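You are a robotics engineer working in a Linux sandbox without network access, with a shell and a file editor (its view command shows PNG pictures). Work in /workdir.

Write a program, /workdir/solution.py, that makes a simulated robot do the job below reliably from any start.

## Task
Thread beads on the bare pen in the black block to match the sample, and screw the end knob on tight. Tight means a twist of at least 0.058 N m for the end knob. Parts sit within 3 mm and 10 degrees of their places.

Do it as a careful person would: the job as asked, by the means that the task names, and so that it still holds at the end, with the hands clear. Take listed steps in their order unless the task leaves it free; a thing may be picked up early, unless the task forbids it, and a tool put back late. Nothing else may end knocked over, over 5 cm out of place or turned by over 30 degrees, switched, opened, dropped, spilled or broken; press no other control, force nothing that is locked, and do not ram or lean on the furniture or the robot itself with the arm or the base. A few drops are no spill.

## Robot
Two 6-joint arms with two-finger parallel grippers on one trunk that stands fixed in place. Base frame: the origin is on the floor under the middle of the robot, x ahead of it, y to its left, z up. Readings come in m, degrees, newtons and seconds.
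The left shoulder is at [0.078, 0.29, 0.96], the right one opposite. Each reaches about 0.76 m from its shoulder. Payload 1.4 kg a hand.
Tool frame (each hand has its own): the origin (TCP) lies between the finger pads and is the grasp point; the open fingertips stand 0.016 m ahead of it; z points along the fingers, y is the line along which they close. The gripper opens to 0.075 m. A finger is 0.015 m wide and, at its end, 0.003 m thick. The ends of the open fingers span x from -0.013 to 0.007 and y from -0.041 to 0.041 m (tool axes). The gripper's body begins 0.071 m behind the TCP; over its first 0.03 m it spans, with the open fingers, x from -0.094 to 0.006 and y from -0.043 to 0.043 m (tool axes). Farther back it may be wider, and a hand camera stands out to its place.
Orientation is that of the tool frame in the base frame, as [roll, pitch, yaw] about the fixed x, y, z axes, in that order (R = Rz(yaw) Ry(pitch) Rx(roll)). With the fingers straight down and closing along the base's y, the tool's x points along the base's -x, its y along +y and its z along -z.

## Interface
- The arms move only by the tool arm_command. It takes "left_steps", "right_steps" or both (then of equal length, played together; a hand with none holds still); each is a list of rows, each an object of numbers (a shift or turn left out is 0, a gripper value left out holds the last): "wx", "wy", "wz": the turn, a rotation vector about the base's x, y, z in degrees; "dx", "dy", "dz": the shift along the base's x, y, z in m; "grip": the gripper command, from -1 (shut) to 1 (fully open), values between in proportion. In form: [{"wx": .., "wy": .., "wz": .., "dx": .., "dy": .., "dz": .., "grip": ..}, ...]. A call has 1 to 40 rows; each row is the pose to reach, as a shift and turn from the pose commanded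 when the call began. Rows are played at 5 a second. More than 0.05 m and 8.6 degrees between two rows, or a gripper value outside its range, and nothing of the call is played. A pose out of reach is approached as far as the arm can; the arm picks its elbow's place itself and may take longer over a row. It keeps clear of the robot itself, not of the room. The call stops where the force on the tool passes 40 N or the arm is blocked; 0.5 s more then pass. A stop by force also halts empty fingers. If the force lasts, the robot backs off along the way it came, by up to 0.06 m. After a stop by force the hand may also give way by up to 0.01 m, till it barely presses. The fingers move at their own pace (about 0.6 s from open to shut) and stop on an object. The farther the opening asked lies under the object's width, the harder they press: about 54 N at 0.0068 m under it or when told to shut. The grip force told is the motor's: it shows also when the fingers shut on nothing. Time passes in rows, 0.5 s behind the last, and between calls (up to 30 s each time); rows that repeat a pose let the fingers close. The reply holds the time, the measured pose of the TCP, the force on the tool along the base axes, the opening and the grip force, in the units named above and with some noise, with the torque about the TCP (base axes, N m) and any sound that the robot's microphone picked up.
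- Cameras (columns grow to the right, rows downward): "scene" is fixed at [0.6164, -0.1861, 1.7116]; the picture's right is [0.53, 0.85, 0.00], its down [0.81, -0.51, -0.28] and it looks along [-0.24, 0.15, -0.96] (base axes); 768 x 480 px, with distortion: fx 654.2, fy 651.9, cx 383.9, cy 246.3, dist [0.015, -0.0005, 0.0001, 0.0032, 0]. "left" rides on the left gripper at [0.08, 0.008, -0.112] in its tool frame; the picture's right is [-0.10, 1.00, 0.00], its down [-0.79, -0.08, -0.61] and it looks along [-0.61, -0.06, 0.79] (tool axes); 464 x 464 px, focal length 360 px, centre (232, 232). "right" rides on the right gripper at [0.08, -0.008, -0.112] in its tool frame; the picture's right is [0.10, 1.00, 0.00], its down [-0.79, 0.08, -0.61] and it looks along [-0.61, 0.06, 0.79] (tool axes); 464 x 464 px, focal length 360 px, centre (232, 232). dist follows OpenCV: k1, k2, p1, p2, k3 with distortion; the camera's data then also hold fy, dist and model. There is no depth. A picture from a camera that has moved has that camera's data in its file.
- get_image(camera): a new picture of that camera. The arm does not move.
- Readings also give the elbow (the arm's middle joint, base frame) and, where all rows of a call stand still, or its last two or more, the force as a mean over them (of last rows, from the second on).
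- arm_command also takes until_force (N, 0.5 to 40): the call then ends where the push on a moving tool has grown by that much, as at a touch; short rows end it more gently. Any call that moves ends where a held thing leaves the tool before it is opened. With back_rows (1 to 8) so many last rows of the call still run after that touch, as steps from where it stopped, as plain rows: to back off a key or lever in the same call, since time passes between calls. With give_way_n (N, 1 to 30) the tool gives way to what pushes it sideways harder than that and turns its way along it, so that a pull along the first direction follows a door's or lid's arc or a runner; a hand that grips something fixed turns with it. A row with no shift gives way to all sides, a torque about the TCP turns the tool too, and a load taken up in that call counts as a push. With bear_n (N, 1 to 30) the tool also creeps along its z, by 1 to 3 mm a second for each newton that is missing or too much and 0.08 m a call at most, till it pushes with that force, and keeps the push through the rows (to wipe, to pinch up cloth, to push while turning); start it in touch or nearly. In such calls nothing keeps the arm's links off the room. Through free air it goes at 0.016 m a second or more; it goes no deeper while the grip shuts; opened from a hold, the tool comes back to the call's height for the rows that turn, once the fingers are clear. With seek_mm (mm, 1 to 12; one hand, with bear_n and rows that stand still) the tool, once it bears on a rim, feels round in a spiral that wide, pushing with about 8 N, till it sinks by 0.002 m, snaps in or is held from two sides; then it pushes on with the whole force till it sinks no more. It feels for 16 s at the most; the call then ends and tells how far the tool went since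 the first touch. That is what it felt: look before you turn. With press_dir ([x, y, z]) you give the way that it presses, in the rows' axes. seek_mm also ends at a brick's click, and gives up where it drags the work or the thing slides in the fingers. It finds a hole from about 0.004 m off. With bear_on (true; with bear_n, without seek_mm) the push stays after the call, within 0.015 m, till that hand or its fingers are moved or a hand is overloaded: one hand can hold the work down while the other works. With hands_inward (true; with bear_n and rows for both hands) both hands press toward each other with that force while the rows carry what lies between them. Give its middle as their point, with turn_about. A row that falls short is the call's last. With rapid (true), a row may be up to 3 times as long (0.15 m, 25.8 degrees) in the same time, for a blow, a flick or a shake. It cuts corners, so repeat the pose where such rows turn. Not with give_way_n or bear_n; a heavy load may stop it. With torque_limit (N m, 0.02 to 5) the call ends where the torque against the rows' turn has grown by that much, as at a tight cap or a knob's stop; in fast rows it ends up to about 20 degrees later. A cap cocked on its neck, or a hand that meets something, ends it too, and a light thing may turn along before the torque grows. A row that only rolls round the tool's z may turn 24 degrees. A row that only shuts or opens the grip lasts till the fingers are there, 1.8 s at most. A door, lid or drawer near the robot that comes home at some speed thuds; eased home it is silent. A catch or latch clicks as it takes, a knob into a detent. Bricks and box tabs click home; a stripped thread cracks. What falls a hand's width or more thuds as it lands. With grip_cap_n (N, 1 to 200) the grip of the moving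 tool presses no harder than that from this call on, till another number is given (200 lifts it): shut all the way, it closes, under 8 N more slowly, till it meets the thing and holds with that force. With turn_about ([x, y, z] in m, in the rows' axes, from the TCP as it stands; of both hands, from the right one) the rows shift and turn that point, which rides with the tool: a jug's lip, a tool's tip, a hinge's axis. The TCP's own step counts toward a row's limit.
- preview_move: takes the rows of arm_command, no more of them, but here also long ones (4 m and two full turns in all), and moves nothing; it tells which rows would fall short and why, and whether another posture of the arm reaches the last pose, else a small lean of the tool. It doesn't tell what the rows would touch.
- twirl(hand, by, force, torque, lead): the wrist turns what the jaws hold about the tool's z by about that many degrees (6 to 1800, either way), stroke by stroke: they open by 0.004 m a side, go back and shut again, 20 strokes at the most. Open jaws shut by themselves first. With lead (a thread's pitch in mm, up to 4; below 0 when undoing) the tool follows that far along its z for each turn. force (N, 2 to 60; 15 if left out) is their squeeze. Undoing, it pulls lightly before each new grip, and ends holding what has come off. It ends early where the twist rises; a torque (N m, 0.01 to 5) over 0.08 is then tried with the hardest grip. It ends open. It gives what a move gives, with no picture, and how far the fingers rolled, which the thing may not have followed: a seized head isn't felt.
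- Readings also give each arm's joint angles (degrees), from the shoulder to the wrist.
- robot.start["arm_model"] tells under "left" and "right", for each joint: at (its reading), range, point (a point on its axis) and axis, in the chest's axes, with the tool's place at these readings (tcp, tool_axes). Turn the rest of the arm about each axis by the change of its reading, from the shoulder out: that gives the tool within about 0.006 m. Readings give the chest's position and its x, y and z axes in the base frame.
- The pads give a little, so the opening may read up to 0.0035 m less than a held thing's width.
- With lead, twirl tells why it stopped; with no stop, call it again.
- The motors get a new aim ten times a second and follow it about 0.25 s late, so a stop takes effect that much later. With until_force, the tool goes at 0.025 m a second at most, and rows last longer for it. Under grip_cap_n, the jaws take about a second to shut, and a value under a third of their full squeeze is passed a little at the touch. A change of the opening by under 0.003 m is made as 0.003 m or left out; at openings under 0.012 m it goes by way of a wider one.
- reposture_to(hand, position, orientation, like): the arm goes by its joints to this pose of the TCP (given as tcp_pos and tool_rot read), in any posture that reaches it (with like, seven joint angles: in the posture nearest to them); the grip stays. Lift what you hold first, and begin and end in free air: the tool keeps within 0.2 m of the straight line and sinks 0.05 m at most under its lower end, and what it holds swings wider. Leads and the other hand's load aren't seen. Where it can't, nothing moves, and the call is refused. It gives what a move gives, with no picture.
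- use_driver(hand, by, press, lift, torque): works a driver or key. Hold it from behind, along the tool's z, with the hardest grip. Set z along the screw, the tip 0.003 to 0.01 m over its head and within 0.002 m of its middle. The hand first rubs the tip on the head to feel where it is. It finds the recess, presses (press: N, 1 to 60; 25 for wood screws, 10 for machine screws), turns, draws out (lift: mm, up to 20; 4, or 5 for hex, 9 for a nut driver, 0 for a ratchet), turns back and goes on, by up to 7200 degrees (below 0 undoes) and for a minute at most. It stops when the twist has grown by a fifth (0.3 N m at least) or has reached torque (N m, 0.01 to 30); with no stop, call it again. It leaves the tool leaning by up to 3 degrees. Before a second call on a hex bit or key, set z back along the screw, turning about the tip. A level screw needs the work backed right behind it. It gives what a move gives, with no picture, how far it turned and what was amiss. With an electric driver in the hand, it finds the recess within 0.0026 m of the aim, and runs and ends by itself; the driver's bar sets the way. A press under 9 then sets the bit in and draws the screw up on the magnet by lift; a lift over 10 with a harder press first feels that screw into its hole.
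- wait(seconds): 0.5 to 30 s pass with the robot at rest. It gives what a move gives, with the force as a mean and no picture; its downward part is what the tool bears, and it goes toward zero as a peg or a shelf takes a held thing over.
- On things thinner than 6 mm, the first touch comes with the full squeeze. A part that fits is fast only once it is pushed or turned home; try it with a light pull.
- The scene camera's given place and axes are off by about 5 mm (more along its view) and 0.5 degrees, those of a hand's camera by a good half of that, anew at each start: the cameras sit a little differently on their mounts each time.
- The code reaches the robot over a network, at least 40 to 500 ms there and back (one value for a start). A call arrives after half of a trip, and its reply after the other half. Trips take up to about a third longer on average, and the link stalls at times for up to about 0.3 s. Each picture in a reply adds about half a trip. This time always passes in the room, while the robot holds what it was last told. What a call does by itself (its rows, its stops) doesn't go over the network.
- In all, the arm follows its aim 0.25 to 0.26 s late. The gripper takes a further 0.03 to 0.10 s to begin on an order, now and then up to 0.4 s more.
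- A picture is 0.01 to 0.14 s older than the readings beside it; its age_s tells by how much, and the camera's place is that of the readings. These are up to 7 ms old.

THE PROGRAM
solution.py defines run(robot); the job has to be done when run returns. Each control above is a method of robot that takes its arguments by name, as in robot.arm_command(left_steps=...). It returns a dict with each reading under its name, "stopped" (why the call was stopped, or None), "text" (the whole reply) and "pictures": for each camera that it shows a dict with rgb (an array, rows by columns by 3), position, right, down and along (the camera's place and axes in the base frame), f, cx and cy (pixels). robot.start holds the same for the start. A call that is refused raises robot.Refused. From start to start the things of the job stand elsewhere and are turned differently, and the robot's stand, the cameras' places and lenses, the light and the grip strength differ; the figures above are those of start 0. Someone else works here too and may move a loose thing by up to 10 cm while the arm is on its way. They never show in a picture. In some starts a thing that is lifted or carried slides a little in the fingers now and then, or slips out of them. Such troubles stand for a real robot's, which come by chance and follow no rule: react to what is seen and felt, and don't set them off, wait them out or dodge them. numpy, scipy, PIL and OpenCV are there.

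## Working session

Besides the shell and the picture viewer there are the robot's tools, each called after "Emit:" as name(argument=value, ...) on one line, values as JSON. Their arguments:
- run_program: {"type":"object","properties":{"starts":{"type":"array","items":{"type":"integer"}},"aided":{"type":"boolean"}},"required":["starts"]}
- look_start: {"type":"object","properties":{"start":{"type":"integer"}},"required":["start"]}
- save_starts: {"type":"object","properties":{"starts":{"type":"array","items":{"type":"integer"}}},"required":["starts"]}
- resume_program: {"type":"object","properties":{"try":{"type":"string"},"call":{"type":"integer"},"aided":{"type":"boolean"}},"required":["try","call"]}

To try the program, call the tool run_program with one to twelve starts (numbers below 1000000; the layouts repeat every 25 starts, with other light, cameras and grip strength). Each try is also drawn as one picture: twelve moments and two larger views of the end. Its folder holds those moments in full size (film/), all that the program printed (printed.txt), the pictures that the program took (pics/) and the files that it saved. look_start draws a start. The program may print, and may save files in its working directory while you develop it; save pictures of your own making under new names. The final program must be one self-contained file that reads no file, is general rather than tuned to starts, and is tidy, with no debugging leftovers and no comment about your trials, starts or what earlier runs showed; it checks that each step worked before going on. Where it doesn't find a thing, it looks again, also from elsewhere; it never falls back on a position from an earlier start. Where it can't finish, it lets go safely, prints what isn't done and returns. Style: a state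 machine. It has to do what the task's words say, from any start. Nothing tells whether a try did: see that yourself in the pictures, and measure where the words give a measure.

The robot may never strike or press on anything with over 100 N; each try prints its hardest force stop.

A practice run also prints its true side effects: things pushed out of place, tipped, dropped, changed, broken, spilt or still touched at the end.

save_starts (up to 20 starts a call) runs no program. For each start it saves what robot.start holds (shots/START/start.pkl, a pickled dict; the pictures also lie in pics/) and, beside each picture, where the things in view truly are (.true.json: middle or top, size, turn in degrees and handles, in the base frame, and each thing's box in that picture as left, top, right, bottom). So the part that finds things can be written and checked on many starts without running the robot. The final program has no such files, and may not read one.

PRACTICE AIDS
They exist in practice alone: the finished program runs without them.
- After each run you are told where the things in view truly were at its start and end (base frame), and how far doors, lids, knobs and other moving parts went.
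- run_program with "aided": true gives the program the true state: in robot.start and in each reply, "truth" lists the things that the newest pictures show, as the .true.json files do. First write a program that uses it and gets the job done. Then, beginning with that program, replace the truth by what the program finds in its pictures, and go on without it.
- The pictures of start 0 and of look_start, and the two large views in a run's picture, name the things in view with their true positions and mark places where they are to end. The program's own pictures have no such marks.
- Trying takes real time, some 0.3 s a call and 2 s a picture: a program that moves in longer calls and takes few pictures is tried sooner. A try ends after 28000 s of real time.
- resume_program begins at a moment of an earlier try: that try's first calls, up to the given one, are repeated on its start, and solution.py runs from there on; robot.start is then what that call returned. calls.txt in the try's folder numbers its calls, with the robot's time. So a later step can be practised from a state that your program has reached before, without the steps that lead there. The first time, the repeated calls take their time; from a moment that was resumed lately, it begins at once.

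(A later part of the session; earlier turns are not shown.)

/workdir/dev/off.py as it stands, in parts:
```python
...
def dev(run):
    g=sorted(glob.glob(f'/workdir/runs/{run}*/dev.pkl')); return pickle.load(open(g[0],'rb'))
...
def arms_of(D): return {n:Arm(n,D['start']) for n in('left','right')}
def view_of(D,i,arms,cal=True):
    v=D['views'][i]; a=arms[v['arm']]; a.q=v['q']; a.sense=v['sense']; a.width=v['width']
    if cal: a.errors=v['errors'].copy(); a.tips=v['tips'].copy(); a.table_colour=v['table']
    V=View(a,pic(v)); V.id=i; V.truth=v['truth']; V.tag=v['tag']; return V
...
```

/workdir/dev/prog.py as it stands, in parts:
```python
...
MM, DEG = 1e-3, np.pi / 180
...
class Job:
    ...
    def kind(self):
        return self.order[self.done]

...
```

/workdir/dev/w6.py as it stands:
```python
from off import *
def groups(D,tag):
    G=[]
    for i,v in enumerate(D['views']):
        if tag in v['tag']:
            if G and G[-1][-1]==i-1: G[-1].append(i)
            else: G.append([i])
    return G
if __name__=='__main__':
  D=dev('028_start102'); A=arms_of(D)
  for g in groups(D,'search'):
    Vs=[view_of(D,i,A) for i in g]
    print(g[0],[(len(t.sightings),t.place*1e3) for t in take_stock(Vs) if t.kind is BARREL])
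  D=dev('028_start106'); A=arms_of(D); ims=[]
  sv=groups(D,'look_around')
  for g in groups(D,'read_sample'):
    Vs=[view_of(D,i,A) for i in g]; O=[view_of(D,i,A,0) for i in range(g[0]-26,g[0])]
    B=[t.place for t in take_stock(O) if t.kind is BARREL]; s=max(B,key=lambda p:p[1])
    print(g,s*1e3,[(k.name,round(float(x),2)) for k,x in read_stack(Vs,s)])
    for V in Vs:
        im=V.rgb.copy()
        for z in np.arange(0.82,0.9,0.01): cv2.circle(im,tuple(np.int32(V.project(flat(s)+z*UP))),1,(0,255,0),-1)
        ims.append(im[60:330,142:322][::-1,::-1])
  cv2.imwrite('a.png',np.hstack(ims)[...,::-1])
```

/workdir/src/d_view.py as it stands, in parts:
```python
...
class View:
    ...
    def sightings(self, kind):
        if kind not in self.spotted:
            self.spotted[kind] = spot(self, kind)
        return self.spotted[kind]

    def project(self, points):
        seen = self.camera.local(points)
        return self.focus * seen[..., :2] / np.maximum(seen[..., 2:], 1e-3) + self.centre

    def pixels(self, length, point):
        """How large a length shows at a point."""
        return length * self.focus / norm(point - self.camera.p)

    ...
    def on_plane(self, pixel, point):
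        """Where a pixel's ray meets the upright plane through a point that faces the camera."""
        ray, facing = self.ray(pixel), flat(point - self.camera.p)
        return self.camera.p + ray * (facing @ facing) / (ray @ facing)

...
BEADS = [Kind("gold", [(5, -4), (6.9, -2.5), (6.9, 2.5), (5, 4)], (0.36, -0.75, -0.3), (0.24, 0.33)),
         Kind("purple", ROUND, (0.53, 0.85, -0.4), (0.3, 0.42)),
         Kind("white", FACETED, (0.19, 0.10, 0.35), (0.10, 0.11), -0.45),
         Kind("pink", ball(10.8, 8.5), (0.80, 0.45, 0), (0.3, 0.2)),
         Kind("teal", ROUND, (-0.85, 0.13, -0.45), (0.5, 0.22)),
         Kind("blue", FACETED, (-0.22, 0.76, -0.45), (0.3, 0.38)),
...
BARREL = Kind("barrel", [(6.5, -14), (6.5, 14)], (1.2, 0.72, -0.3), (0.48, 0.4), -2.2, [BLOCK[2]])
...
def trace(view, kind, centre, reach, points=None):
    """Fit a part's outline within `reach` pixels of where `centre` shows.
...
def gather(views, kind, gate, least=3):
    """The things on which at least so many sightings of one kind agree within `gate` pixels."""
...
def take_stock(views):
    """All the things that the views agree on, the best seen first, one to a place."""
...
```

View /workdir/dev/a.png

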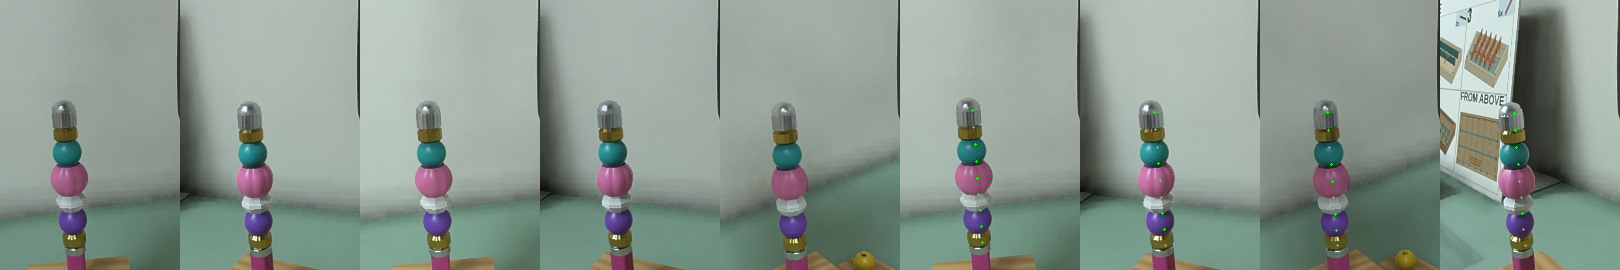

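```bash
cd /workdir/dev; python - <<'E'
from w6 import *
D=dev('028_start102'); A=arms_of(D); ims=[]
P=[np.array([.459,-.0393,.802]),np.array([.561,.1915,.802])]
for i in range(125,135):
    V=view_of(D,i,A); im=V.rgb.copy()
    for p in P: cv2.circle(im,tuple(np.int32(V.project(p))),9,(0,255,0),1)
    for s in V.sightings(BARREL): cv2.circle(im,tuple(np.int32(s.pixel)),3,(255,255,0),-1); print(i,s.share,s.colour,s.pixel-V.project(P[0]),s.pixel-V.project(P[1]))
    ims.append(im[:300,82:382][::-1,::-1])
cv2.imwrite('a.png',np.vstack([np.hstack(ims[:5]),np.hstack(ims[5:])])[...,::-1])
V=view_of(D,135,A); k=BEADS[0]; r=np.array([.459,-.0393,.824])
for reach in (4,6,8): f=trace(V,k,r,V.pixels(reach*MM,r)); print(f,(V.on_plane(f.pixel,r)-r)*1e3)
Vs=[view_of(D,i,A) for i in range(125,135)]
print([(t.kind.name,len(t.sightings),t.place*1e3) for t in gather(Vs,BARREL,6)])
print([(t.kind.name,len(t.sightings),t.place*1e3) for t in take_stock(Vs)])
E
```

```text
126 0.71875 [1.23 0.82 0.44] [1.24 1.07] [-252.47  156.26]
127 0.765625 [ 1.22  0.78 -0.07] [-0.47 -0.02] [-196.38  174.15]
128 0.71875 [1.38 0.93 0.19] [-1.95 -7.52] [-308.09  166.51]
129 0.421875 [ 0.36  0.19 -0.11] [-283.99   58.29] [-985.99  497.76]
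130 0.515625 [0.81 0.48 0.1 ] [ -38.98 -189.75] [-106.53 -261.3 ]
131 0.640625 [ 1.43  0.88 -0.23] [-3.02 -8.95] [  -7.31 -132.43]
132 0.6875 [ 1.38  0.82 -0.11] [ 0.91 -6.87] [ 21.37 -79.25]
132 0.390625 [ 0.96  0.37 -0.48] [-20.92  73.28] [-0.47  0.9 ]
133 0.671875 [ 1.32  0.88 -0.02] [ 2.21 -9.21] [ -41.88 -116.11]
133 0.390625 [ 1.06  0.4  -0.73] [ 43.93 103.55] [-0.17 -3.35]
Fit(pixel=array([224.45, 102.09]), share=np.float64(0.53125), score=np.float64(0.3187275127566329)) [ 1.06 -1.55  0.68]
Fit(pixel=array([224.5 , 101.94]), share=np.float64(0.53125), score=np.float64(0.3115719688399109)) [ 1.04 -1.53  0.58]
Fit(pixel=array([224.59, 102.09]), share=np.float64(0.53125), score=np.float64(0.31097522589133575)) [ 1.01 -1.48  0.67]
[]
[('teal', 8, array([374.19, -74.31, 747.  ])), ('blue', 8, array([ 453.41, -169.19,  755.  ])), ('yellow', 7, array([505.06,  90.98, 757.  ])), ('gold', 6, array([268.95,  -0.56, 744.  ])), ('knob', 8, array([431.32,  39.33, 747.5 ])), ('pink', 3, array([ 289.35, -219.31,  748.5 ]))]
```

View /workdir/dev/a.png

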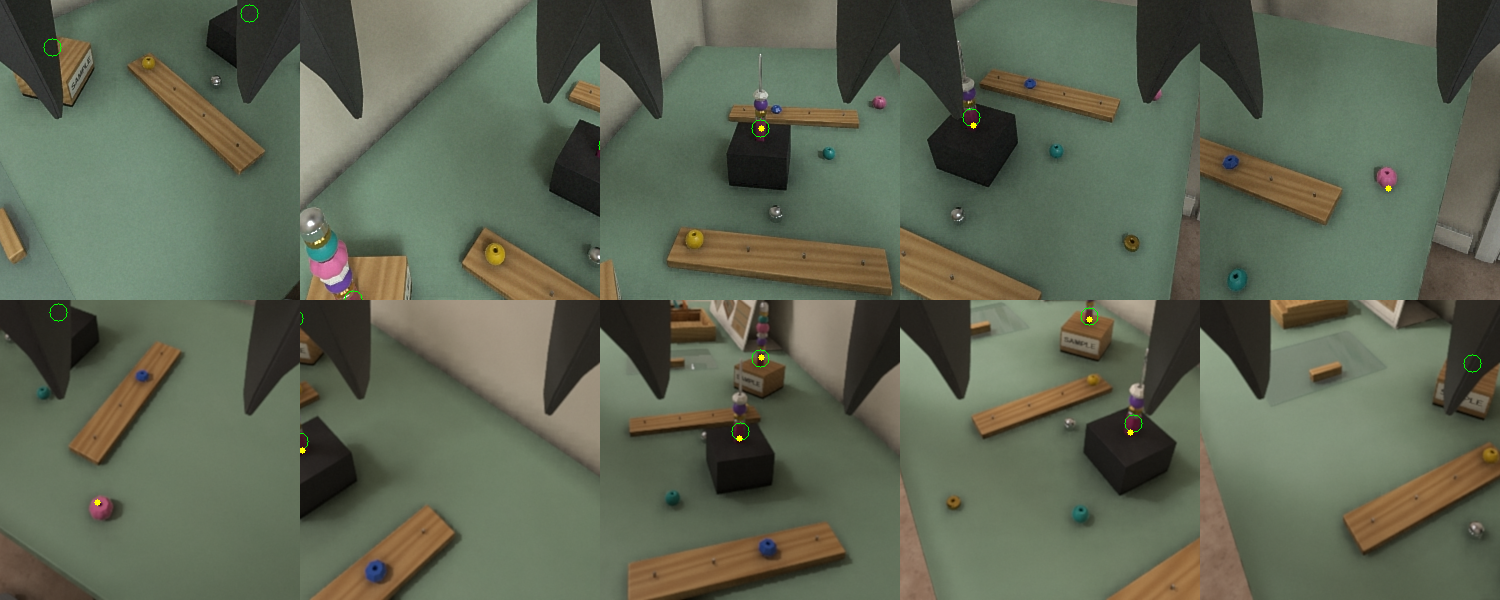

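```bash
cd /workdir; ls; wc -l src/*; cat build.sh; cat dev/foot.py; cat src/a_head.py src/b_arm.py
```

```text
__pycache__
build.sh
dev
pics
runs
shots
solution.py
src
start0
   95 src/a_head.py
  180 src/b_arm.py
  143 src/c_rig.py
  282 src/d_view.py
   74 src/e_calibrate.py
   58 src/f_ground.py
  518 src/g_job.py
 1350 total
#!/bin/sh
# build.sh [final | extra files...]
cd /workdir
cat src/*.py > dev/prog.py
if [ "$1" = final ]; then cp dev/prog.py solution.py; else cat dev/prog.py "$@" dev/foot.py > solution.py; fi
python -m py_compile solution.py && wc -l dev/prog.py


# ---- dev only
import pickle, sys, traceback, time
np.set_printoptions(precision=1, suppress=True, linewidth=200)
DEV = dict(calls=[], views=[], notes=[])
class Logged:
    def __init__(s, r): s._r = r; s.start = r.start; s.Refused = r.Refused; DEV['start'] = r.start; DEV['truth'] = r.start.get('truth')
    def __getattr__(s, fn):
        def call(**k):
            r = getattr(s._r, fn)(**k)
            DEV['calls'].append((fn, k, {a: b for a, b in r.items() if a != 'pictures'}))
            if 'truth' in r: DEV['truth'] = r['truth']
            ex = [l for l in r['text'].split('\n') if l and not l.startswith(('left_', 'right_', 'chest', 'clock', 'taken', 'head pan', 'left joints allow', 'right joints allow'))]
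            if ex or r.get('stopped'): print('  !!', len(DEV['calls']), r.get('stopped'), str(ex)[:200])
            return r
        return call
def note(*a): print(len(DEV['calls']), *a)
_vi = View.__init__
def _view(s, arm, picture):
    _vi(s, arm, picture); s.id = len(DEV['views'])
    p = dict(picture); p['rgb'] = cv2.imencode('.png', p['rgb'])[1]
    DEV['views'].append(dict(arm=arm.name, q=arm.q, sense=arm.sense, width=arm.width, picture=p, truth=DEV['truth'], call=len(DEV['calls']),
        tag=[f.name for f in traceback.extract_stack()[-6:-2]], errors=arm.errors.copy(), tips=arm.tips.copy(), table=arm.table_colour))
_run = run
def run(robot):
    View.__init__ = _view; t = time.time(); c = time.process_time()
    try: _run(Logged(robot))
    except Exception: traceback.print_exc(file=sys.stdout)
    finally:
        print('calls', len(DEV['calls']), 'views', len(DEV['views']), 'real %.0f cpu %.0f' % (time.time() - t, time.process_time() - c))
        pickle.dump(DEV, open('dev.pkl', 'wb'))
"""Thread beads on the bare pen to match the sample, and screw the end knob on tight.

Both hand cameras first survey the table, which also calibrates the arms. Each part is then
picked under its hand's camera and lined up over the rod while the other hand watches from the
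side. The knob is screwed on by swinging the hand about the rod until the block turns along.

Lengths are in metres and angles in radians. A "read" pose is what the motors report; every
other pose is a true one, in a frame whose table top lies at TABLE.
"""
from collections import Counter, namedtuple
from itertools import product

import cv2
import numpy as np
from scipy.spatial.transform import Rotation

MM, DEG = 1e-3, np.pi / 180
UP = np.array([0.0, 0.0, 1.0])
TABLE = 0.74
CRUISE = TABLE + 0.21                      # fingertip height that clears the pen and the sample
BOARD = 10 * MM                            # a pin board's thickness
BLOCK = np.array([70, 70, 48]) * MM
COLLAR, TIP = TABLE + 80 * MM, TABLE + 158 * MM    # where the pen's rod begins and ends
ROD = 1.5 * MM                             # its radius
OPEN, AJAR = 75 * MM, 34 * MM              # gripper openings
CORNER = np.array([5, 0, 16]) * MM         # between the fingertips' lowest corners, tool frame


class Trouble(Exception):
    """A step did not work out."""


# ---------------------------------------------------------------- geometry

class Pose(namedtuple("Pose", "p R")):
    """A position and its axes (columns)."""

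    def at(self, local):
        return self.p + np.asarray(local) @ self.R.T

    def local(self, point):
        return (np.asarray(point) - self.p) @ self.R

    def moved(self, shift):
        return Pose(self.p + shift, self.R)

    def times(self, other):
        return Pose(self.at(other.p), self.R @ other.R)

    def inverse(self):
        return Pose(-self.p @ self.R, self.R.T)


def norm(v):
    return np.linalg.norm(v, axis=-1)


def unit(v):
    return v / np.linalg.norm(v, axis=-1, keepdims=True)


def flat(v):
    return v * np.array([1.0, 1.0, 0.0])


def wrap(angle, period=2 * np.pi):
    return (angle + period / 2) % period - period / 2


def skew(v):
    return np.array([[0, -v[2], v[1]], [v[2], 0, -v[0]], [-v[1], v[0], 0]])


def turn(vector):
    return cv2.Rodrigues(np.asarray(vector, float))[0]


def turn_between(start, end):
    return Rotation.from_matrix(end @ start.T).as_rotvec()


def heading(azimuth):
    return np.array([np.cos(azimuth), np.sin(azimuth), 0.0])


def azimuth_of(v):
    return np.arctan2(v[1], v[0])


def hand_pose(point, azimuth, tilt, roll=0.0, offset=CORNER):
    """The pose that puts `offset` (tool frame) at `point`, fingers leaning toward `azimuth`."""
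    axes = turn(UP * azimuth) @ turn([0, np.pi - tilt, 0]) @ turn(UP * roll)
    return Pose(point - axes @ offset, axes)


# ---------------------------------------------------------------- arms

# Balls (x, y, z, radius in the tool frame) that cover the hand; a finger's y counts from its pad.
FINGER_BALLS = np.array([[3, 1.5, 14, 2], [-5, 1.5, 14, 2], [1, 3, 4, 3.5], [-9, 3, 4, 3.5],
                         [0, 5, -8, 5], [-15, 5, -8, 5], [-2, 8, -24, 8], [-23, 8, -24, 8],
                         [-7, 14, -50, 14], [-38, 14, -50, 14]]) * MM
BODY_BALLS = np.array([[-18, 28, -85, 28], [-18, -28, -85, 28], [-72, 28, -85, 28],
                       [-72, -28, -85, 28], [-44, 0, -130, 35], [-44, 0, -175, 35],
                       [20, 0, -135, 10], [50, 0, -127, 10], [84, 0, -117, 17]]) * MM
FINGERS = 2 * len(FINGER_BALLS)
HAND = FINGERS + len(BODY_BALLS)
GAZE = np.array([-0.375, 0, 0.927])        # the middle of a hand camera's free view, tool frame


class Arm:
    """One arm: its kinematics, its calibration and its latest readings."""

    JOINTS = [0, 1, 3, 4, 5, 6]
    SQUARE = np.array([0, 0, 90, 90, 90, 0]) * DEG       # upper arm up, forearm level, hand down
    DRAG = np.array([0.3, 0.63, 0.6, 0.42, 0.35, 0.42]) * DEG       # a joint trails its aim by this
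    PLAY = -np.array([0.17, 0.03, 0.01, 0.02, 0.07, 0.04]) * DEG    # and a link its motor by this
    # Calibration: joint offsets, sag per N m, base shift, base tilt, camera turn.
    EXPECTED = np.r_[np.zeros(6), np.array([0, 0.06, 0, 0.4, 1, 1]) * DEG, np.zeros(8)]
    SPREAD = np.r_[np.array([1, 1, 1, 3, 3, 3, 0.001, 0.06, 0.04, 0.15, 0.4, 0.5]) * DEG,
                   np.array([15, 8, 8]) * MM, np.array([0.5, 1, 0.3, 0.3, 0.3]) * DEG]

    def __init__(self, name, start):
        model, chest = start["arm_model"][name], np.array(start["chest position"])
        self.name = name
        self.inward = -1 if name == "left" else 1
        self.rest = np.radians(model["at"])[self.JOINTS]
        self.limits = np.radians(model["range"])[self.JOINTS]
        self.pivots = np.array(model["point"])[self.JOINTS] + chest
        self.axes = unit(np.array(model["axis"])[self.JOINTS])
        self.tool = Pose(model["tcp"] + chest, turn(turn_between(np.eye(3), np.transpose(model["tool_axes"]))))
        pivots, _, tool = self.chain(self.SQUARE)
        wrist = np.r_[pivots[5, :2], pivots[4, 2]]
        self.base = pivots[0]
        self.links = np.diff(np.vstack([pivots[:4], wrist])[:, [2, 0]], axis=0) @ [1, 1j]
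        self.wrist = tool.local(wrist)
        self.errors = self.EXPECTED.copy()
        self.q, self.sense = self.rest, np.zeros(6)
        self.update(start)
        self.aim, self.landed = self.q, False
        self.table_colour = None
        self.fit_camera(start["pictures"][name])

    def fit_camera(self, picture):
        self.given_mount = self.read.inverse().times(given_camera(picture))
        self.tips = self.given_mount.local(CORNER)         # the fingertips, in the camera's frame

    def update(self, reply, aims=()):
        """Take new readings; the aims on the way there tell on which side each joint's play lies."""
        axes = Rotation.from_euler("xyz", reply[self.name + "_tool_rot"], degrees=True).as_matrix()
        self.read = Pose(np.array(reply[self.name + "_tcp_pos"]), axes)
        self.width = reply[self.name + "_gripper_width"]
        q = self.joints(self.read)
        if q is None or q[2] < 20 * DEG:
            q = np.radians(reply[self.name + "_joint angles"])[self.JOINTS]
        for aim, slack in [(aim, 2 * self.DRAG) for aim in aims] + [(q, 0)]:
            dragged = np.clip(self.q, aim - slack, aim + slack)
            self.q, self.sense = dragged, np.clip(self.sense + (dragged - self.q) / (0.17 * DEG), -1, 1)

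    def chain(self, q):
        """The joints' pivots and axes and the tool's pose at joint angles q."""
        frame, pivots, axes = Pose(np.zeros(3), np.eye(3)), [], []
        for pivot, axis, angle in zip(self.pivots, self.axes, q - self.rest):
            pivots.append(frame.at(pivot))
            axes.append(frame.R @ axis)
            step = turn(axis * angle)
            frame = frame.times(Pose(pivot - step @ pivot, step))
        return np.array(pivots), np.array(axes), frame.times(self.tool)

    def joints(self, pose):
        """The joint angles of a read pose, or None if the arm cannot stretch to it."""
        wrist = pose.at(self.wrist) - self.base
        yaw = azimuth_of(wrist)
        axes = turn(-UP * yaw) @ pose.R * [-1, 1, -1]
        pitch, swing, roll = Rotation.from_matrix(axes).as_euler("YXZ")
        shoulder, upper, fore, drop = self.links        # in the arm's plane: up + i * outward
        reach = wrist[2] + 1j * norm(wrist[:2]) - shoulder - drop * np.exp(1j * pitch)
        bend = (abs(reach) ** 2 - abs(upper) ** 2 - abs(fore) ** 2) / (2 * abs(upper) * abs(fore))
        if abs(bend) > 1:
            return None
        elbow = np.arccos(bend) - np.angle(fore / upper)
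        lift = np.angle(reach / (upper + fore * np.exp(1j * elbow)))
        side = self.inward
        return self.SQUARE + wrap(np.array([side * yaw, lift, elbow, pitch - lift - elbow, -side * swing, -side * roll]))

    def gravity(self, q):
        """The weight's torque on each joint."""
        pivots, axes, tool = self.chain(q)
        centres = np.array([(pivots[1] + pivots[2]) / 2, (pivots[2] + pivots[3]) / 2,
                            pivots[4], pivots[5], tool.at([-0.04, 0, -0.1])])
        weights = np.triu(np.tile([13.7, 9.8, 4.4, 3.9, 6.9], (6, 1)), -1)
        return np.einsum("jk,jki,ji->j", weights, np.cross(UP, centres - pivots[:, None]), axes)

    def deflection(self, load):
        return self.errors[:6] + self.errors[6:12] * load

    def footing(self):
        tilt = turn(np.r_[self.errors[15:17], 0])
        return Pose(self.base - tilt @ self.base + self.errors[12:15], tilt)

    def mount(self):
        """The camera's true pose in the tool frame."""
        axes = turn(self.errors[17:20]) @ self.given_mount.R
        return Pose(CORNER - axes @ self.tips, axes)

    def true_pose(self, q, sense=0, read=None):
        """Where the tool truly is at joint readings q; a read pose adds its finer digits."""
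        pose = self.footing().times(self.chain(q + self.deflection(self.gravity(q)) + self.PLAY * sense)[2])
        return pose if read is None else pose.times(self.chain(q)[2].inverse().times(read))

    @property
    def pose(self):
        return self.true_pose(self.q, self.sense, self.read)

    def twists(self, view):
        """How each calibration error shifts (rows 0-2) and turns (rows 3-5) a view's camera."""
        pivots, axes, _ = self.chain(view.q)
        eye = view.camera.p
        joints = np.c_[np.cross(axes, eye - pivots), axes].T
        tilt = np.r_[-skew(eye - self.base), np.eye(3)][:, :2]
        mount = np.r_[-skew(eye - view.tool.at(CORNER)), np.eye(3)] @ view.tool.R
        return np.c_[joints, joints * self.gravity(view.q), np.eye(6, 3), tilt, mount]

    def solve(self, pose, spare=4 * DEG):
        """The joint readings that give a true pose, or None if it is not well within reach."""
        q = self.joints(self.footing().inverse().times(pose))
        if q is None:
            return None
        q = q - self.deflection(self.gravity(q))
        inside = np.all((q > self.limits[:, 0] + spare) & (q < self.limits[:, 1] - spare))
        return q if inside and q[2] > 20 * DEG + spare else None

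    def change(self, shift):
        """The change of the joints that shifts the tool a little."""
        pivots, axes, tool = self.chain(self.q)
        jacobian = np.c_[np.cross(axes, tool.p - pivots), axes].T
        return np.linalg.solve(jacobian.T @ jacobian + 1e-4 * np.eye(6), jacobian.T @ np.r_[shift, 0, 0, 0])

    def fall(self, offset):
        """How a point of the tool moves per radian of the shoulder."""
        return (self.true_pose(self.q + 0.01 * np.eye(6)[1]).at(offset) - self.true_pose(self.q).at(offset)) / 0.01

    def crossing(self, offset, height):
        """Where a point of the tool passes a height if only the shoulder turns."""
        point, fall = self.pose.at(offset), self.fall(offset)
        return point + fall * (height - point[2]) / fall[2]

    def balls(self, q, width):
        """Balls (x, y, z, radius) that cover the arm, the fingers first."""
        pivots, axes, tool = self.chain(q + self.deflection(self.gravity(q)))
        finger = FINGER_BALLS + [0, width / 2, 0, 0]
        hand = np.vstack([finger, finger * [1, -1, 1, 1], BODY_BALLS])
        centres = np.vstack([tool.at(hand[:, :3]), tool.at(self.wrist) - 0.07 * axes[4],
                             np.linspace(pivots[3], pivots[2], 7), np.linspace(pivots[2], pivots[1], 6)[1:]])
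        return np.c_[self.footing().at(centres), np.r_[hand[:, 3], np.full(len(centres) - len(hand), 0.04)]]

    def bearing(self, point):
        return azimuth_of(point - self.base)

    def distance(self, point):
        return norm(flat(point - self.base))

    def home(self, bearing=-5 * DEG):
        """A high pose near the shoulder; bearings count toward the other arm."""
        azimuth = bearing * self.inward
        return hand_pose(flat(self.base) + 0.22 * heading(azimuth) + (CRUISE + 0.06) * UP, azimuth, 15 * DEG)

    def facing(self, target, azimuth, tilt, distance):
        """A pose whose camera sees a target from a distance, just past the fingertips."""
        return hand_pose(target, azimuth, tilt, offset=self.given_mount.p + distance * GAZE)


def given_camera(picture):
    return Pose(np.array(picture["position"]), np.c_[picture["right"], picture["down"], picture["along"]])
```

```bash
cd /workdir; cat src/c_rig.py src/d_view.py
```

```text
class Rig:
    """Moves the two arms and takes their pictures."""

    LEVERS = np.array([0.76, 0.76, 0.55, 0.3, 0.2, 0.02])    # bounds on the TCP's way per radian
    RUN_UP = np.array([1.7, -5, 4, -3, 3.7, 0]) * DEG         # lifts the hand and moves every joint

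    def __init__(self, robot):
        self.robot = robot
        self.arms = [Arm(name, robot.start) for name in ("left", "right")]
        self.ground = Ground()
        self.towers = []                # balls that cover the pen and the sample

    def anchor(self, arm):
        """Command the arm to where it stands, so that its aim is known exactly."""
        orientation = Rotation.from_matrix(arm.read.R).as_euler("xyz", degrees=True)
        reply = self.robot.reposture_to(hand=arm.name, position=arm.read.p.tolist(), orientation=orientation.tolist(),
                                        like=np.insert(arm.q / DEG, 2, 0).tolist())
        arm.aim = arm.q
        arm.update(reply)

    def other(self, arm):
        return self.arms[arm is self.arms[0]]

    def picture(self, arm):
        return self.robot.get_image(camera=arm.name)["pictures"][arm.name]

    def look(self, arm):
        return View(arm, self.picture(arm))

    def steps(self, start, path):
        """A joint path, divided so finely that each step makes one row."""
        steps = []
        for end in path:
            way = abs(end - start)
            count = int(max(way @ self.LEVERS / 0.048, way.sum() / (8.4 * DEG))) + 1
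            steps += list(np.linspace(start, end, count + 1)[1:])
            start = end
        return steps

    def move(self, arm, path, opening=None, **options):
        """Lead the arm's aim along a joint path and let it come to rest."""
        steps, arm.landed = self.steps(arm.aim, [*path, path[-1]]), False
        while steps:
            batch, steps = steps[:40], steps[40:]
            start, rows = arm.chain(arm.aim)[2], []
            for q in batch:
                tool = arm.chain(q)[2]
                values = np.r_[tool.p - start.p, turn_between(start.R, tool.R) / DEG]
                rows.append(dict(zip(("dx", "dy", "dz", "wx", "wy", "wz"), values.tolist())))
                if opening is not None:
                    rows[-1]["grip"] = float(np.clip(2 * opening / OPEN - 1, -1, 1))
            reply = self.robot.arm_command(**{arm.name + "_steps": rows}, **options)
            arm.update(reply, batch)
            self.other(arm).update(reply)
            if reply["stopped"] or abs(arm.q - batch[-1]).max() > 5 * DEG:
                arm.aim = arm.q
                raise Trouble(f"the {arm.name} arm stopped: {reply['stopped'] or 'it fell short'}")
            arm.aim = batch[-1]

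    def grip(self, arm, opening, force=200):
        self.move(arm, [arm.aim] * 2, opening, grip_cap_n=force)

    def follow(self, arm, path, opening=None):
        """Take the joints themselves along a path, aiming ahead of it by their drag."""
        steps = np.array([arm.q] + self.steps(arm.q, path))
        lead, aims = np.clip(arm.aim - arm.q, -arm.DRAG, arm.DRAG), []
        for step, change in zip(steps[1:], np.diff(steps, axis=0)):
            lead = np.clip(lead + 4 * change, -arm.DRAG, arm.DRAG)
            aims.append(step + lead)
        self.move(arm, aims, opening)

    def joints(self, arm, pose):
        q = arm.solve(pose, 0)
        if q is None:
            raise Trouble(f"a move is out of the {arm.name} arm's reach")
        return q

    def line(self, arm, start, end):
        """Joint angles along the straight way between two true poses."""
        swing = turn_between(start.R, end.R)
        count = int(max(norm(end.p - start.p) / 0.02, norm(swing) / (6 * DEG))) + 1
        return [self.joints(arm, Pose(start.p + part * (end.p - start.p), turn(part * swing) @ start.R))
                for part in np.arange(1, count + 1) / count]

    def climb(self, arm, pose):
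        """Joint angles from a true pose up to cruising height; a stretched arm draws back as it must."""
        height, back, path = max(0, CRUISE - pose.at(CORNER)[2]), -heading(arm.bearing(pose.p)), []
        for lift in np.linspace(0, height, int(height / 0.02) + 2):
            ways = (arm.solve(pose.moved(lift * UP + retreat * back)) for retreat in np.arange(0, 0.12, 0.003))
            q = next((q for q in ways if q is not None), None)
            path.append(self.joints(arm, pose.moved(lift * UP)) if q is None else q)
        return path

    def rise(self, arm):
        if arm.pose.at(CORNER)[2] < CRUISE - 5 * MM:
            self.follow(arm, self.climb(arm, arm.pose)[1:])

    def gap(self, arm, q, width, other_q=None):
        """The room between this arm at q and the other one."""
        other = self.other(arm)
        return gap_between(arm.balls(q, width), other.balls(other.q if other_q is None else other_q, other.width))

    def travel(self, arm, goal, opening=None):
        """Go up, across and down to a true pose, clear of the other arm."""
        rise, fall = self.climb(arm, arm.pose)[1:], self.climb(arm, goal)[::-1]
        for via in ([], [arm.solve(arm.home())]):
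            across = self.steps(rise[-1], via + fall[:1])
            if all(self.gap(arm, q, arm.width) > 0.012 and self.ground.room(arm.balls(q, arm.width), self.towers) > 0
                   for q in across[::2]):
                return self.follow(arm, rise + across + fall[1:], opening)
        raise Trouble(f"the {arm.name} arm has no free way")

    def land(self, arm, offset, point, level, height):
        """Stop a point of the tool at a place, within a level and a height tolerance if it can.

        Friction makes small steps uneven, so each try comes in briskly from above.
        """
        lead = arm.aim - arm.q if arm.landed else -np.sign(self.RUN_UP) * arm.DRAG
        aim = arm.q + arm.change(point - arm.pose.at(offset)) + lead
        for attempt in range(7):
            self.move(arm, [aim + part * self.RUN_UP for part in (1, 1, 2 / 3, 1 / 3, 0)])
            arm.landed = True
            miss = point - arm.pose.at(offset)
            note("    land", miss * 1e3, (point - arm.crossing(offset, point[2])) * 1e3)
            if norm(point - arm.crossing(offset, point[2])) < level and abs(miss[2]) < height:
                break
            aim = aim + arm.change(miss) * (0.5 if attempt else 0.8)
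        return norm(miss)

    def sink(self, arm, offset, height):
        """Lower a point of the tool by turning the shoulder alone, which keeps it on its line."""
        angle = arm.DRAG[1] + (height - arm.pose.at(offset)[2]) / arm.fall(offset)[2]
        self.move(arm, [arm.q + np.eye(6)[1] * part * angle for part in (0.3, 0.5, 0.7, 0.85, 1)])

    def park(self, arm):
        if norm(arm.pose.p - arm.home().p) > 0.03:
            self.travel(arm, arm.home())


def gap_between(first, second):
    return np.min(norm(first[:, None, :3] - second[:, :3]) - first[:, None, 3] - second[:, 3])


# ---------------------------------------------------------------- pictures

class View:
    """A hand camera's picture, in colours relative to the table's green."""

    def __init__(self, arm, picture):
        self.arm, self.q, self.sense = arm, arm.q, arm.sense
        self.read = given_camera(picture).times(arm.given_mount.inverse())
        self.rgb, self.focus = picture["rgb"], picture["f"]
        self.centre = np.array([picture["cx"], picture["cy"]]) - 0.5
        self.smooth = smooth = cv2.GaussianBlur(self.rgb.astype(np.float32), (0, 0), 0.6) + 1
        hsv = cv2.cvtColor(self.rgb, cv2.COLOR_RGB2HSV)
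        green = cv2.inRange(hsv, (36, 30, 60), (80, 150, 255)) > 0
        if green.sum() > 4000 or arm.table_colour is None:
            arm.table_colour = np.median(smooth[green] if green.any() else smooth[0], axis=0)
        self.smooth_table = arm.table_colour
        logs = np.log(smooth / arm.table_colour)
        self.colour = np.dstack([logs[..., 0] - logs[..., 1], logs[..., 2] - logs[..., 1], logs.mean(axis=2)])
        self.table = np.float32((norm(self.colour[..., :2]) < 0.11) & (self.colour[..., 2] > -1.2))
        self.spotted = {}
        self.place()

    def place(self):
        self.tool = self.arm.true_pose(self.q, self.sense, self.read)
        self.camera = self.tool.times(self.arm.mount())

    def sightings(self, kind):
        if kind not in self.spotted:
            self.spotted[kind] = spot(self, kind)
        return self.spotted[kind]

    def project(self, points):
        seen = self.camera.local(points)
        return self.focus * seen[..., :2] / np.maximum(seen[..., 2:], 1e-3) + self.centre

    def pixels(self, length, point):
        """How large a length shows at a point."""
        return length * self.focus / norm(point - self.camera.p)

    def ray(self, pixel):
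        slope = (np.asarray(pixel) - self.centre) / self.focus
        return unit(np.concatenate([slope, np.ones_like(slope[..., :1])], axis=-1)) @ self.camera.R.T

    def on_plane(self, pixel, point):
        """Where a pixel's ray meets the upright plane through a point that faces the camera."""
        ray, facing = self.ray(pixel), flat(point - self.camera.p)
        return self.camera.p + ray * (facing @ facing) / (ray @ facing)

    def across(self, point):
        """The level direction that runs across the line of sight to a point."""
        return unit(np.cross(UP, point - self.camera.p))

    def at_height(self, pixel, height):
        ray = self.ray(pixel)
        return self.camera.p + ray * (height - self.camera.p[2]) / np.minimum(ray[..., 2:], -1e-3)


def sample(image, pixels):
    """The image's values at (rows of) pixels; zero outside it."""
    return cv2.remap(image, pixels.astype(np.float32), None, cv2.INTER_LINEAR)


class Kind:
    """A kind of part: its profile (radius, height about its middle, in mm) and its colour."""

    def __init__(self, name, profile, colour, spread, darkest=-1.6, floors=(0, BOARD)):
        self.name, self.colour, self.spread, self.darkest = name, np.array(colour), np.array(spread), darkest
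        self.radius, self.half = np.max(profile, axis=0) * MM
        self.profile = np.array(profile) * MM
        self.levels = TABLE + np.array(floors) + self.half      # where its middle can be at rest
        self.points = np.vstack([radius * heading(a) + height * UP for radius, height in profile
                                 for a in np.arange(24) * np.pi / 12]) * MM

    def likeness(self, colour):
        near = np.clip(2.5 - 2 * norm((colour[..., :2] - self.colour[:2]) / self.spread), 0, 1)
        return near * np.clip(0.5 + 3 * (colour[..., 2] - self.darkest), 0, 1)


def ball(radius, half):
    return [(np.sqrt(radius ** 2 - z ** 2), z) for z in np.linspace(-half, half, 9)]


ROUND, FACETED = ball(8.4, 7), [(5.7, -5), (8.5, -1.3), (8.5, 1.3), (5.7, 5)]
BEADS = [Kind("gold", [(5, -4), (6.9, -2.5), (6.9, 2.5), (5, 4)], (0.36, -0.75, -0.3), (0.24, 0.33)),
         Kind("purple", ROUND, (0.53, 0.85, -0.4), (0.3, 0.42)),
         Kind("white", FACETED, (0.19, 0.10, 0.35), (0.10, 0.11), -0.45),
         Kind("pink", ball(10.8, 8.5), (0.80, 0.45, 0), (0.3, 0.2)),
         Kind("teal", ROUND, (-0.85, 0.13, -0.45), (0.5, 0.22)),
         Kind("blue", FACETED, (-0.22, 0.76, -0.45), (0.3, 0.38)),
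         Kind("yellow", ROUND, (0.38, -1.35, -0.25), (0.25, 0.7))]
KNOB = Kind("knob", [(7, -7.5), (7, 1), (6.4, 1.1), (5.9, 3.5), (4.5, 5.6), (2.4, 7), (0, 7.5)],
            (0.13, 0.10, 0), (0.17, 0.07), -0.9)
BARREL = Kind("barrel", [(6.5, -14), (6.5, 14)], (1.2, 0.72, -0.3), (0.48, 0.4), -2.2, [BLOCK[2]])
WOOD = Kind("wood", [(0, 0)], (0.44, -0.3, 0), (0.14, 0.12))
PEN_BLOCK = Kind("block", [(0, 0)], (0.2, 0.12, -1.2), (0.2, 0.2), -4)
PEN_BLOCK.points = np.array(list(product((-0.5, 0.5), repeat=3))) * BLOCK
PARTS = BEADS + [KNOB]


def silhouette(view, points, count=64):
    """Evenly spaced pixels on the outline of a convex thing, and their outward normals."""
    hull = cv2.convexHull(view.project(points).astype(np.float32))[:, 0]
    hull = np.vstack([hull, hull[0]])
    along = np.r_[0, np.cumsum(norm(np.diff(hull, axis=0)))]
    marks = np.linspace(0, along[-1], count, endpoint=False)
    rim = np.c_[np.interp(marks, along, hull[:, 0]), np.interp(marks, along, hull[:, 1])]
    tangents = unit(np.roll(rim, -1, axis=0) - np.roll(rim, 1, axis=0))
    return rim, tangents[:, ::-1] * [1, -1]


Fit = namedtuple("Fit", "pixel share score")


def trace(view, kind, centre, reach, points=None):
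    """Fit a part's outline within `reach` pixels of where `centre` shows.

    Returns the pixel of its middle, the share of the outline that was seen and the fit's score.
    """
    rim, normals = silhouette(view, centre + (kind.points if points is None else points))
    step = 0.2
    offsets = np.arange(-1.5 * reach - 4, 1.5 * reach + 4, step)
    strips = rim[:, None] + normals[:, None] * offsets[:, None]

    def beside(image, pixels):
        return sample(image, strips + normals[:, None] * pixels)

    def best_shift(score, around, span):
        shifts = around + span * np.dstack(np.meshgrid(*[np.linspace(-1, 1, 21)] * 2)).reshape(-1, 2)
        places = np.dstack(np.broadcast_arrays((shifts @ normals.T - offsets[0]) / step, np.arange(len(rim))))
        values = sample(score, places)
        best = values.sum(axis=1).argmax()
        return shifts[best], values[best]

    edge = norm(beside(view.smooth, 0.7) - beside(view.smooth, -0.7)) / (norm(view.smooth_table) * 0.15)
    depths = np.array([0.7, 1.5, 2.5]) * np.clip(np.ptp(rim[:, 0]) / 28, 1, 2)
    inside, outside = [np.mean([kind.likeness(beside(view.colour, side * depth)) for depth in depths], axis=0)
                       for side in (-1, 1)]
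    shift, values = best_shift(0.6 * inside * edge / (1 + edge) + 0.4 * (inside - outside), np.zeros(2), reach)
    window = np.ones((1, round(3 / step)))
    crest = (edge / (0.3 + cv2.dilate(edge, window))) ** 2
    shift, _ = best_shift(crest * cv2.dilate(np.maximum(inside - outside, 0), window), shift, 2.5)
    return Fit(view.project(centre) + shift, np.mean(values > 0.15), values.mean())


Sighting = namedtuple("Sighting", "view kind pixel share colour wood")


def spot(view, kind):
    """Whatever in a view looks like a standing part of one kind."""
    mask = np.uint8(cv2.GaussianBlur(kind.likeness(view.colour), (0, 0), 1.2) > 0.35)
    _, labels, stats, middles = cv2.connectedComponentsWithStats(mask)
    found = []
    for label in np.flatnonzero(stats[1:, 4] >= 12) + 1:
        centre = view.at_height(middles[label], kind.levels[0])
        if not 0.06 < norm(centre - view.camera.p) < 0.9:
            continue
        rim = silhouette(view, centre + kind.points)[0]
        area, size = cv2.contourArea(rim.astype(np.float32)), np.ptp(rim, axis=0)
        if not 0.2 < stats[label, 4] / area < 1.8 or np.any(stats[label, 2:4] > 1.35 * size + 3):
            continue
        pixel, share, _ = trace(view, kind, centre, 2 + 0.2 * size.max())
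        rings = sample(view.colour, pixel + np.multiply.outer([0.3, 0.45, 0.6, 1.6], rim - view.project(centre)))
        colour = np.median(rings[:3], axis=(0, 1)) - [0, 0, np.percentile(rings[3, :, 2], 65)]
        if share > 0.35:
            found.append(Sighting(view, kind, pixel, share, colour, WOOD.likeness(rings[3]).mean()))
    return found


def looks_like(kind, colour, share):
    nearest = min(PARTS, key=lambda each: norm((colour - each.colour) * [1, 1, 0.5]))
    return kind is BARREL or (nearest is kind and norm((colour - kind.colour)[:2] / kind.spread) < 0.85
                              and (share > 0.7 or kind is KNOB))


class Thing:
    """A part that was found: its kind and the place of its middle."""

    def __init__(self, kind, place, sightings=()):
        self.kind, self.place, self.sightings = kind, place, sightings
        self.raised = place[2] > kind.levels[0] + BOARD / 2


def gather(views, kind, gate, least=3):
    """The things on which at least so many sightings of one kind agree within `gate` pixels."""
    sightings, things = [s for view in views for s in view.sightings(kind)], []
    if len(sightings) < least:
        return things
    places = np.array([s.view.at_height(s.pixel, level) for level in kind.levels for s in sightings])
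    votes = np.maximum(1 - np.transpose([norm(s.view.project(places) - s.pixel) / gate for s in sightings]) ** 2, 0)
    while True:
        best = votes.sum(axis=1).argmax()
        members = np.flatnonzero(votes[best])
        if len(members) < least:
            return things
        votes[:, members] = 0
        agreed = [sightings[i] for i in members]
        if looks_like(kind, np.median([s.colour for s in agreed], axis=0), np.median([s.share for s in agreed])):
            on_table = np.median([s.wood for s in agreed]) < 0.2
            things.append(Thing(kind, meet(agreed, kind.levels[0] if on_table else places[best, 2]), agreed))


def meet(sightings, height, slack=0.01 * MM):
    """The point within about `slack` of a height that lies nearest to the sightings' rays."""
    weight = (0.1 * DEG / slack) ** 2
    normal, pull = np.diag([0, 0, weight]), weight * height * UP
    for s in sightings:
        ray, eye = s.view.ray(s.pixel), s.view.camera.p
        across = (np.eye(3) - np.outer(ray, ray)) / norm(s.view.at_height(s.pixel, height) - eye) ** 2
        normal, pull = normal + across, pull + across @ eye
    return np.linalg.solve(normal, pull)


def seen_empty(views, place):
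    """In how many views there is only table at a place."""
    return sum(sample(view.table, view.project(place)[None, None]).item() > 0.9 for view in views)


def take_stock(views):
    """All the things that the views agree on, the best seen first, one to a place."""
    found = [thing for kind in PARTS + [BARREL] for thing in gather(views, kind, 3.5 if kind in BEADS else 6)]
    things = []
    for thing in sorted(found, key=lambda each: -sum(s.share for s in each.sightings)):
        if (2 * seen_empty(views, thing.place) < len(thing.sightings)
                and all(norm(flat(thing.place - other.place)) > (0.05 if other.kind is BARREL else 0.014)
                        for other in things)):
            things.append(thing)
    return things


def find_rod(view, foot, tip, lowest, reach):
    """How far across the view the rod's tip lies from `tip`, and how clearly the rod shows."""
    step, side = 0.1 * MM, view.across(tip)
    heights = np.arange(max(lowest, tip[2] - 30 * MM), tip[2] - 1.5 * MM, 0.5 * MM)
    part = ((heights - foot[2]) / (tip[2] - foot[2]))[:, None, None]
    offsets = np.arange(-reach, reach, step)
    grid = foot + part * (tip - foot + offsets[:, None] * side)

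    def beside(way):
        return sample(view.smooth, view.project(grid + way * side)) / norm(view.smooth_table)

    blur = norm(tip - view.camera.p) / view.focus
    left, right = beside(-ROD - 2.2 * blur), beside(ROD + 2.2 * blur)
    inner = [beside(way) for way in np.linspace(-ROD, ROD, 7)]
    ridge = np.mean([np.minimum(np.minimum(norm(each - left), norm(each - right)), 0.15) for each in inner], axis=0)
    score = np.mean(ridge - 0.3 * np.minimum(norm(left - right), 0.2), axis=0)
    return offsets[score.argmax()], score.max()


def match(views, kind, centre):
    """How much the side of a threaded part that faces each view has the kind's colour."""
    heights = np.linspace(-0.7, 0.7, 6) * kind.half
    radii = np.interp(heights, kind.profile[:, 1], kind.profile[:, 0])
    scores = []
    for view in views:
        facing = np.array([heading(azimuth_of(view.camera.p - centre) + a) for a in np.linspace(-0.5, 0.5, 5)])
        points = centre + radii[:, None, None] * facing + heights[:, None, None] * UP
        scores.append(kind.likeness(sample(view.colour, view.project(points))).mean())
    return np.mean(scores)


def read_stack(views, barrel):
    """The beads on a finished pen from the collar up, each with how well it matches."""
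    length = round((TIP - COLLAR) / MM)
    best = {0: (0.0, [])}
    for foot in range(length):
        for kind in BEADS if foot in best else []:
            height = round(2 * kind.half / MM)
            score = match(views, kind, flat(barrel) + (COLLAR + foot * MM + kind.half) * UP)
            total, stack = best[foot]
            if total + score * height > best.get(foot + height, (-1,))[0]:
                best[foot + height] = (total + score * height, stack + [(kind, score)])
    ends = [foot for foot in best if length - 11 <= foot <= length - 3]
    return best[max(ends, key=lambda foot: best[foot][0] / foot)][1]


def block_turn(view, place, angles):
    """Which of some turns about the vertical fits the pen block's outline best, and how well."""
    centre = flat(place) + (TABLE + BLOCK[2] / 2) * UP
    scores = [trace(view, PEN_BLOCK, centre, 6, PEN_BLOCK.points @ turn(angle * UP).T).score for angle in angles]
    return angles[np.argmax(scores)], max(scores)
```

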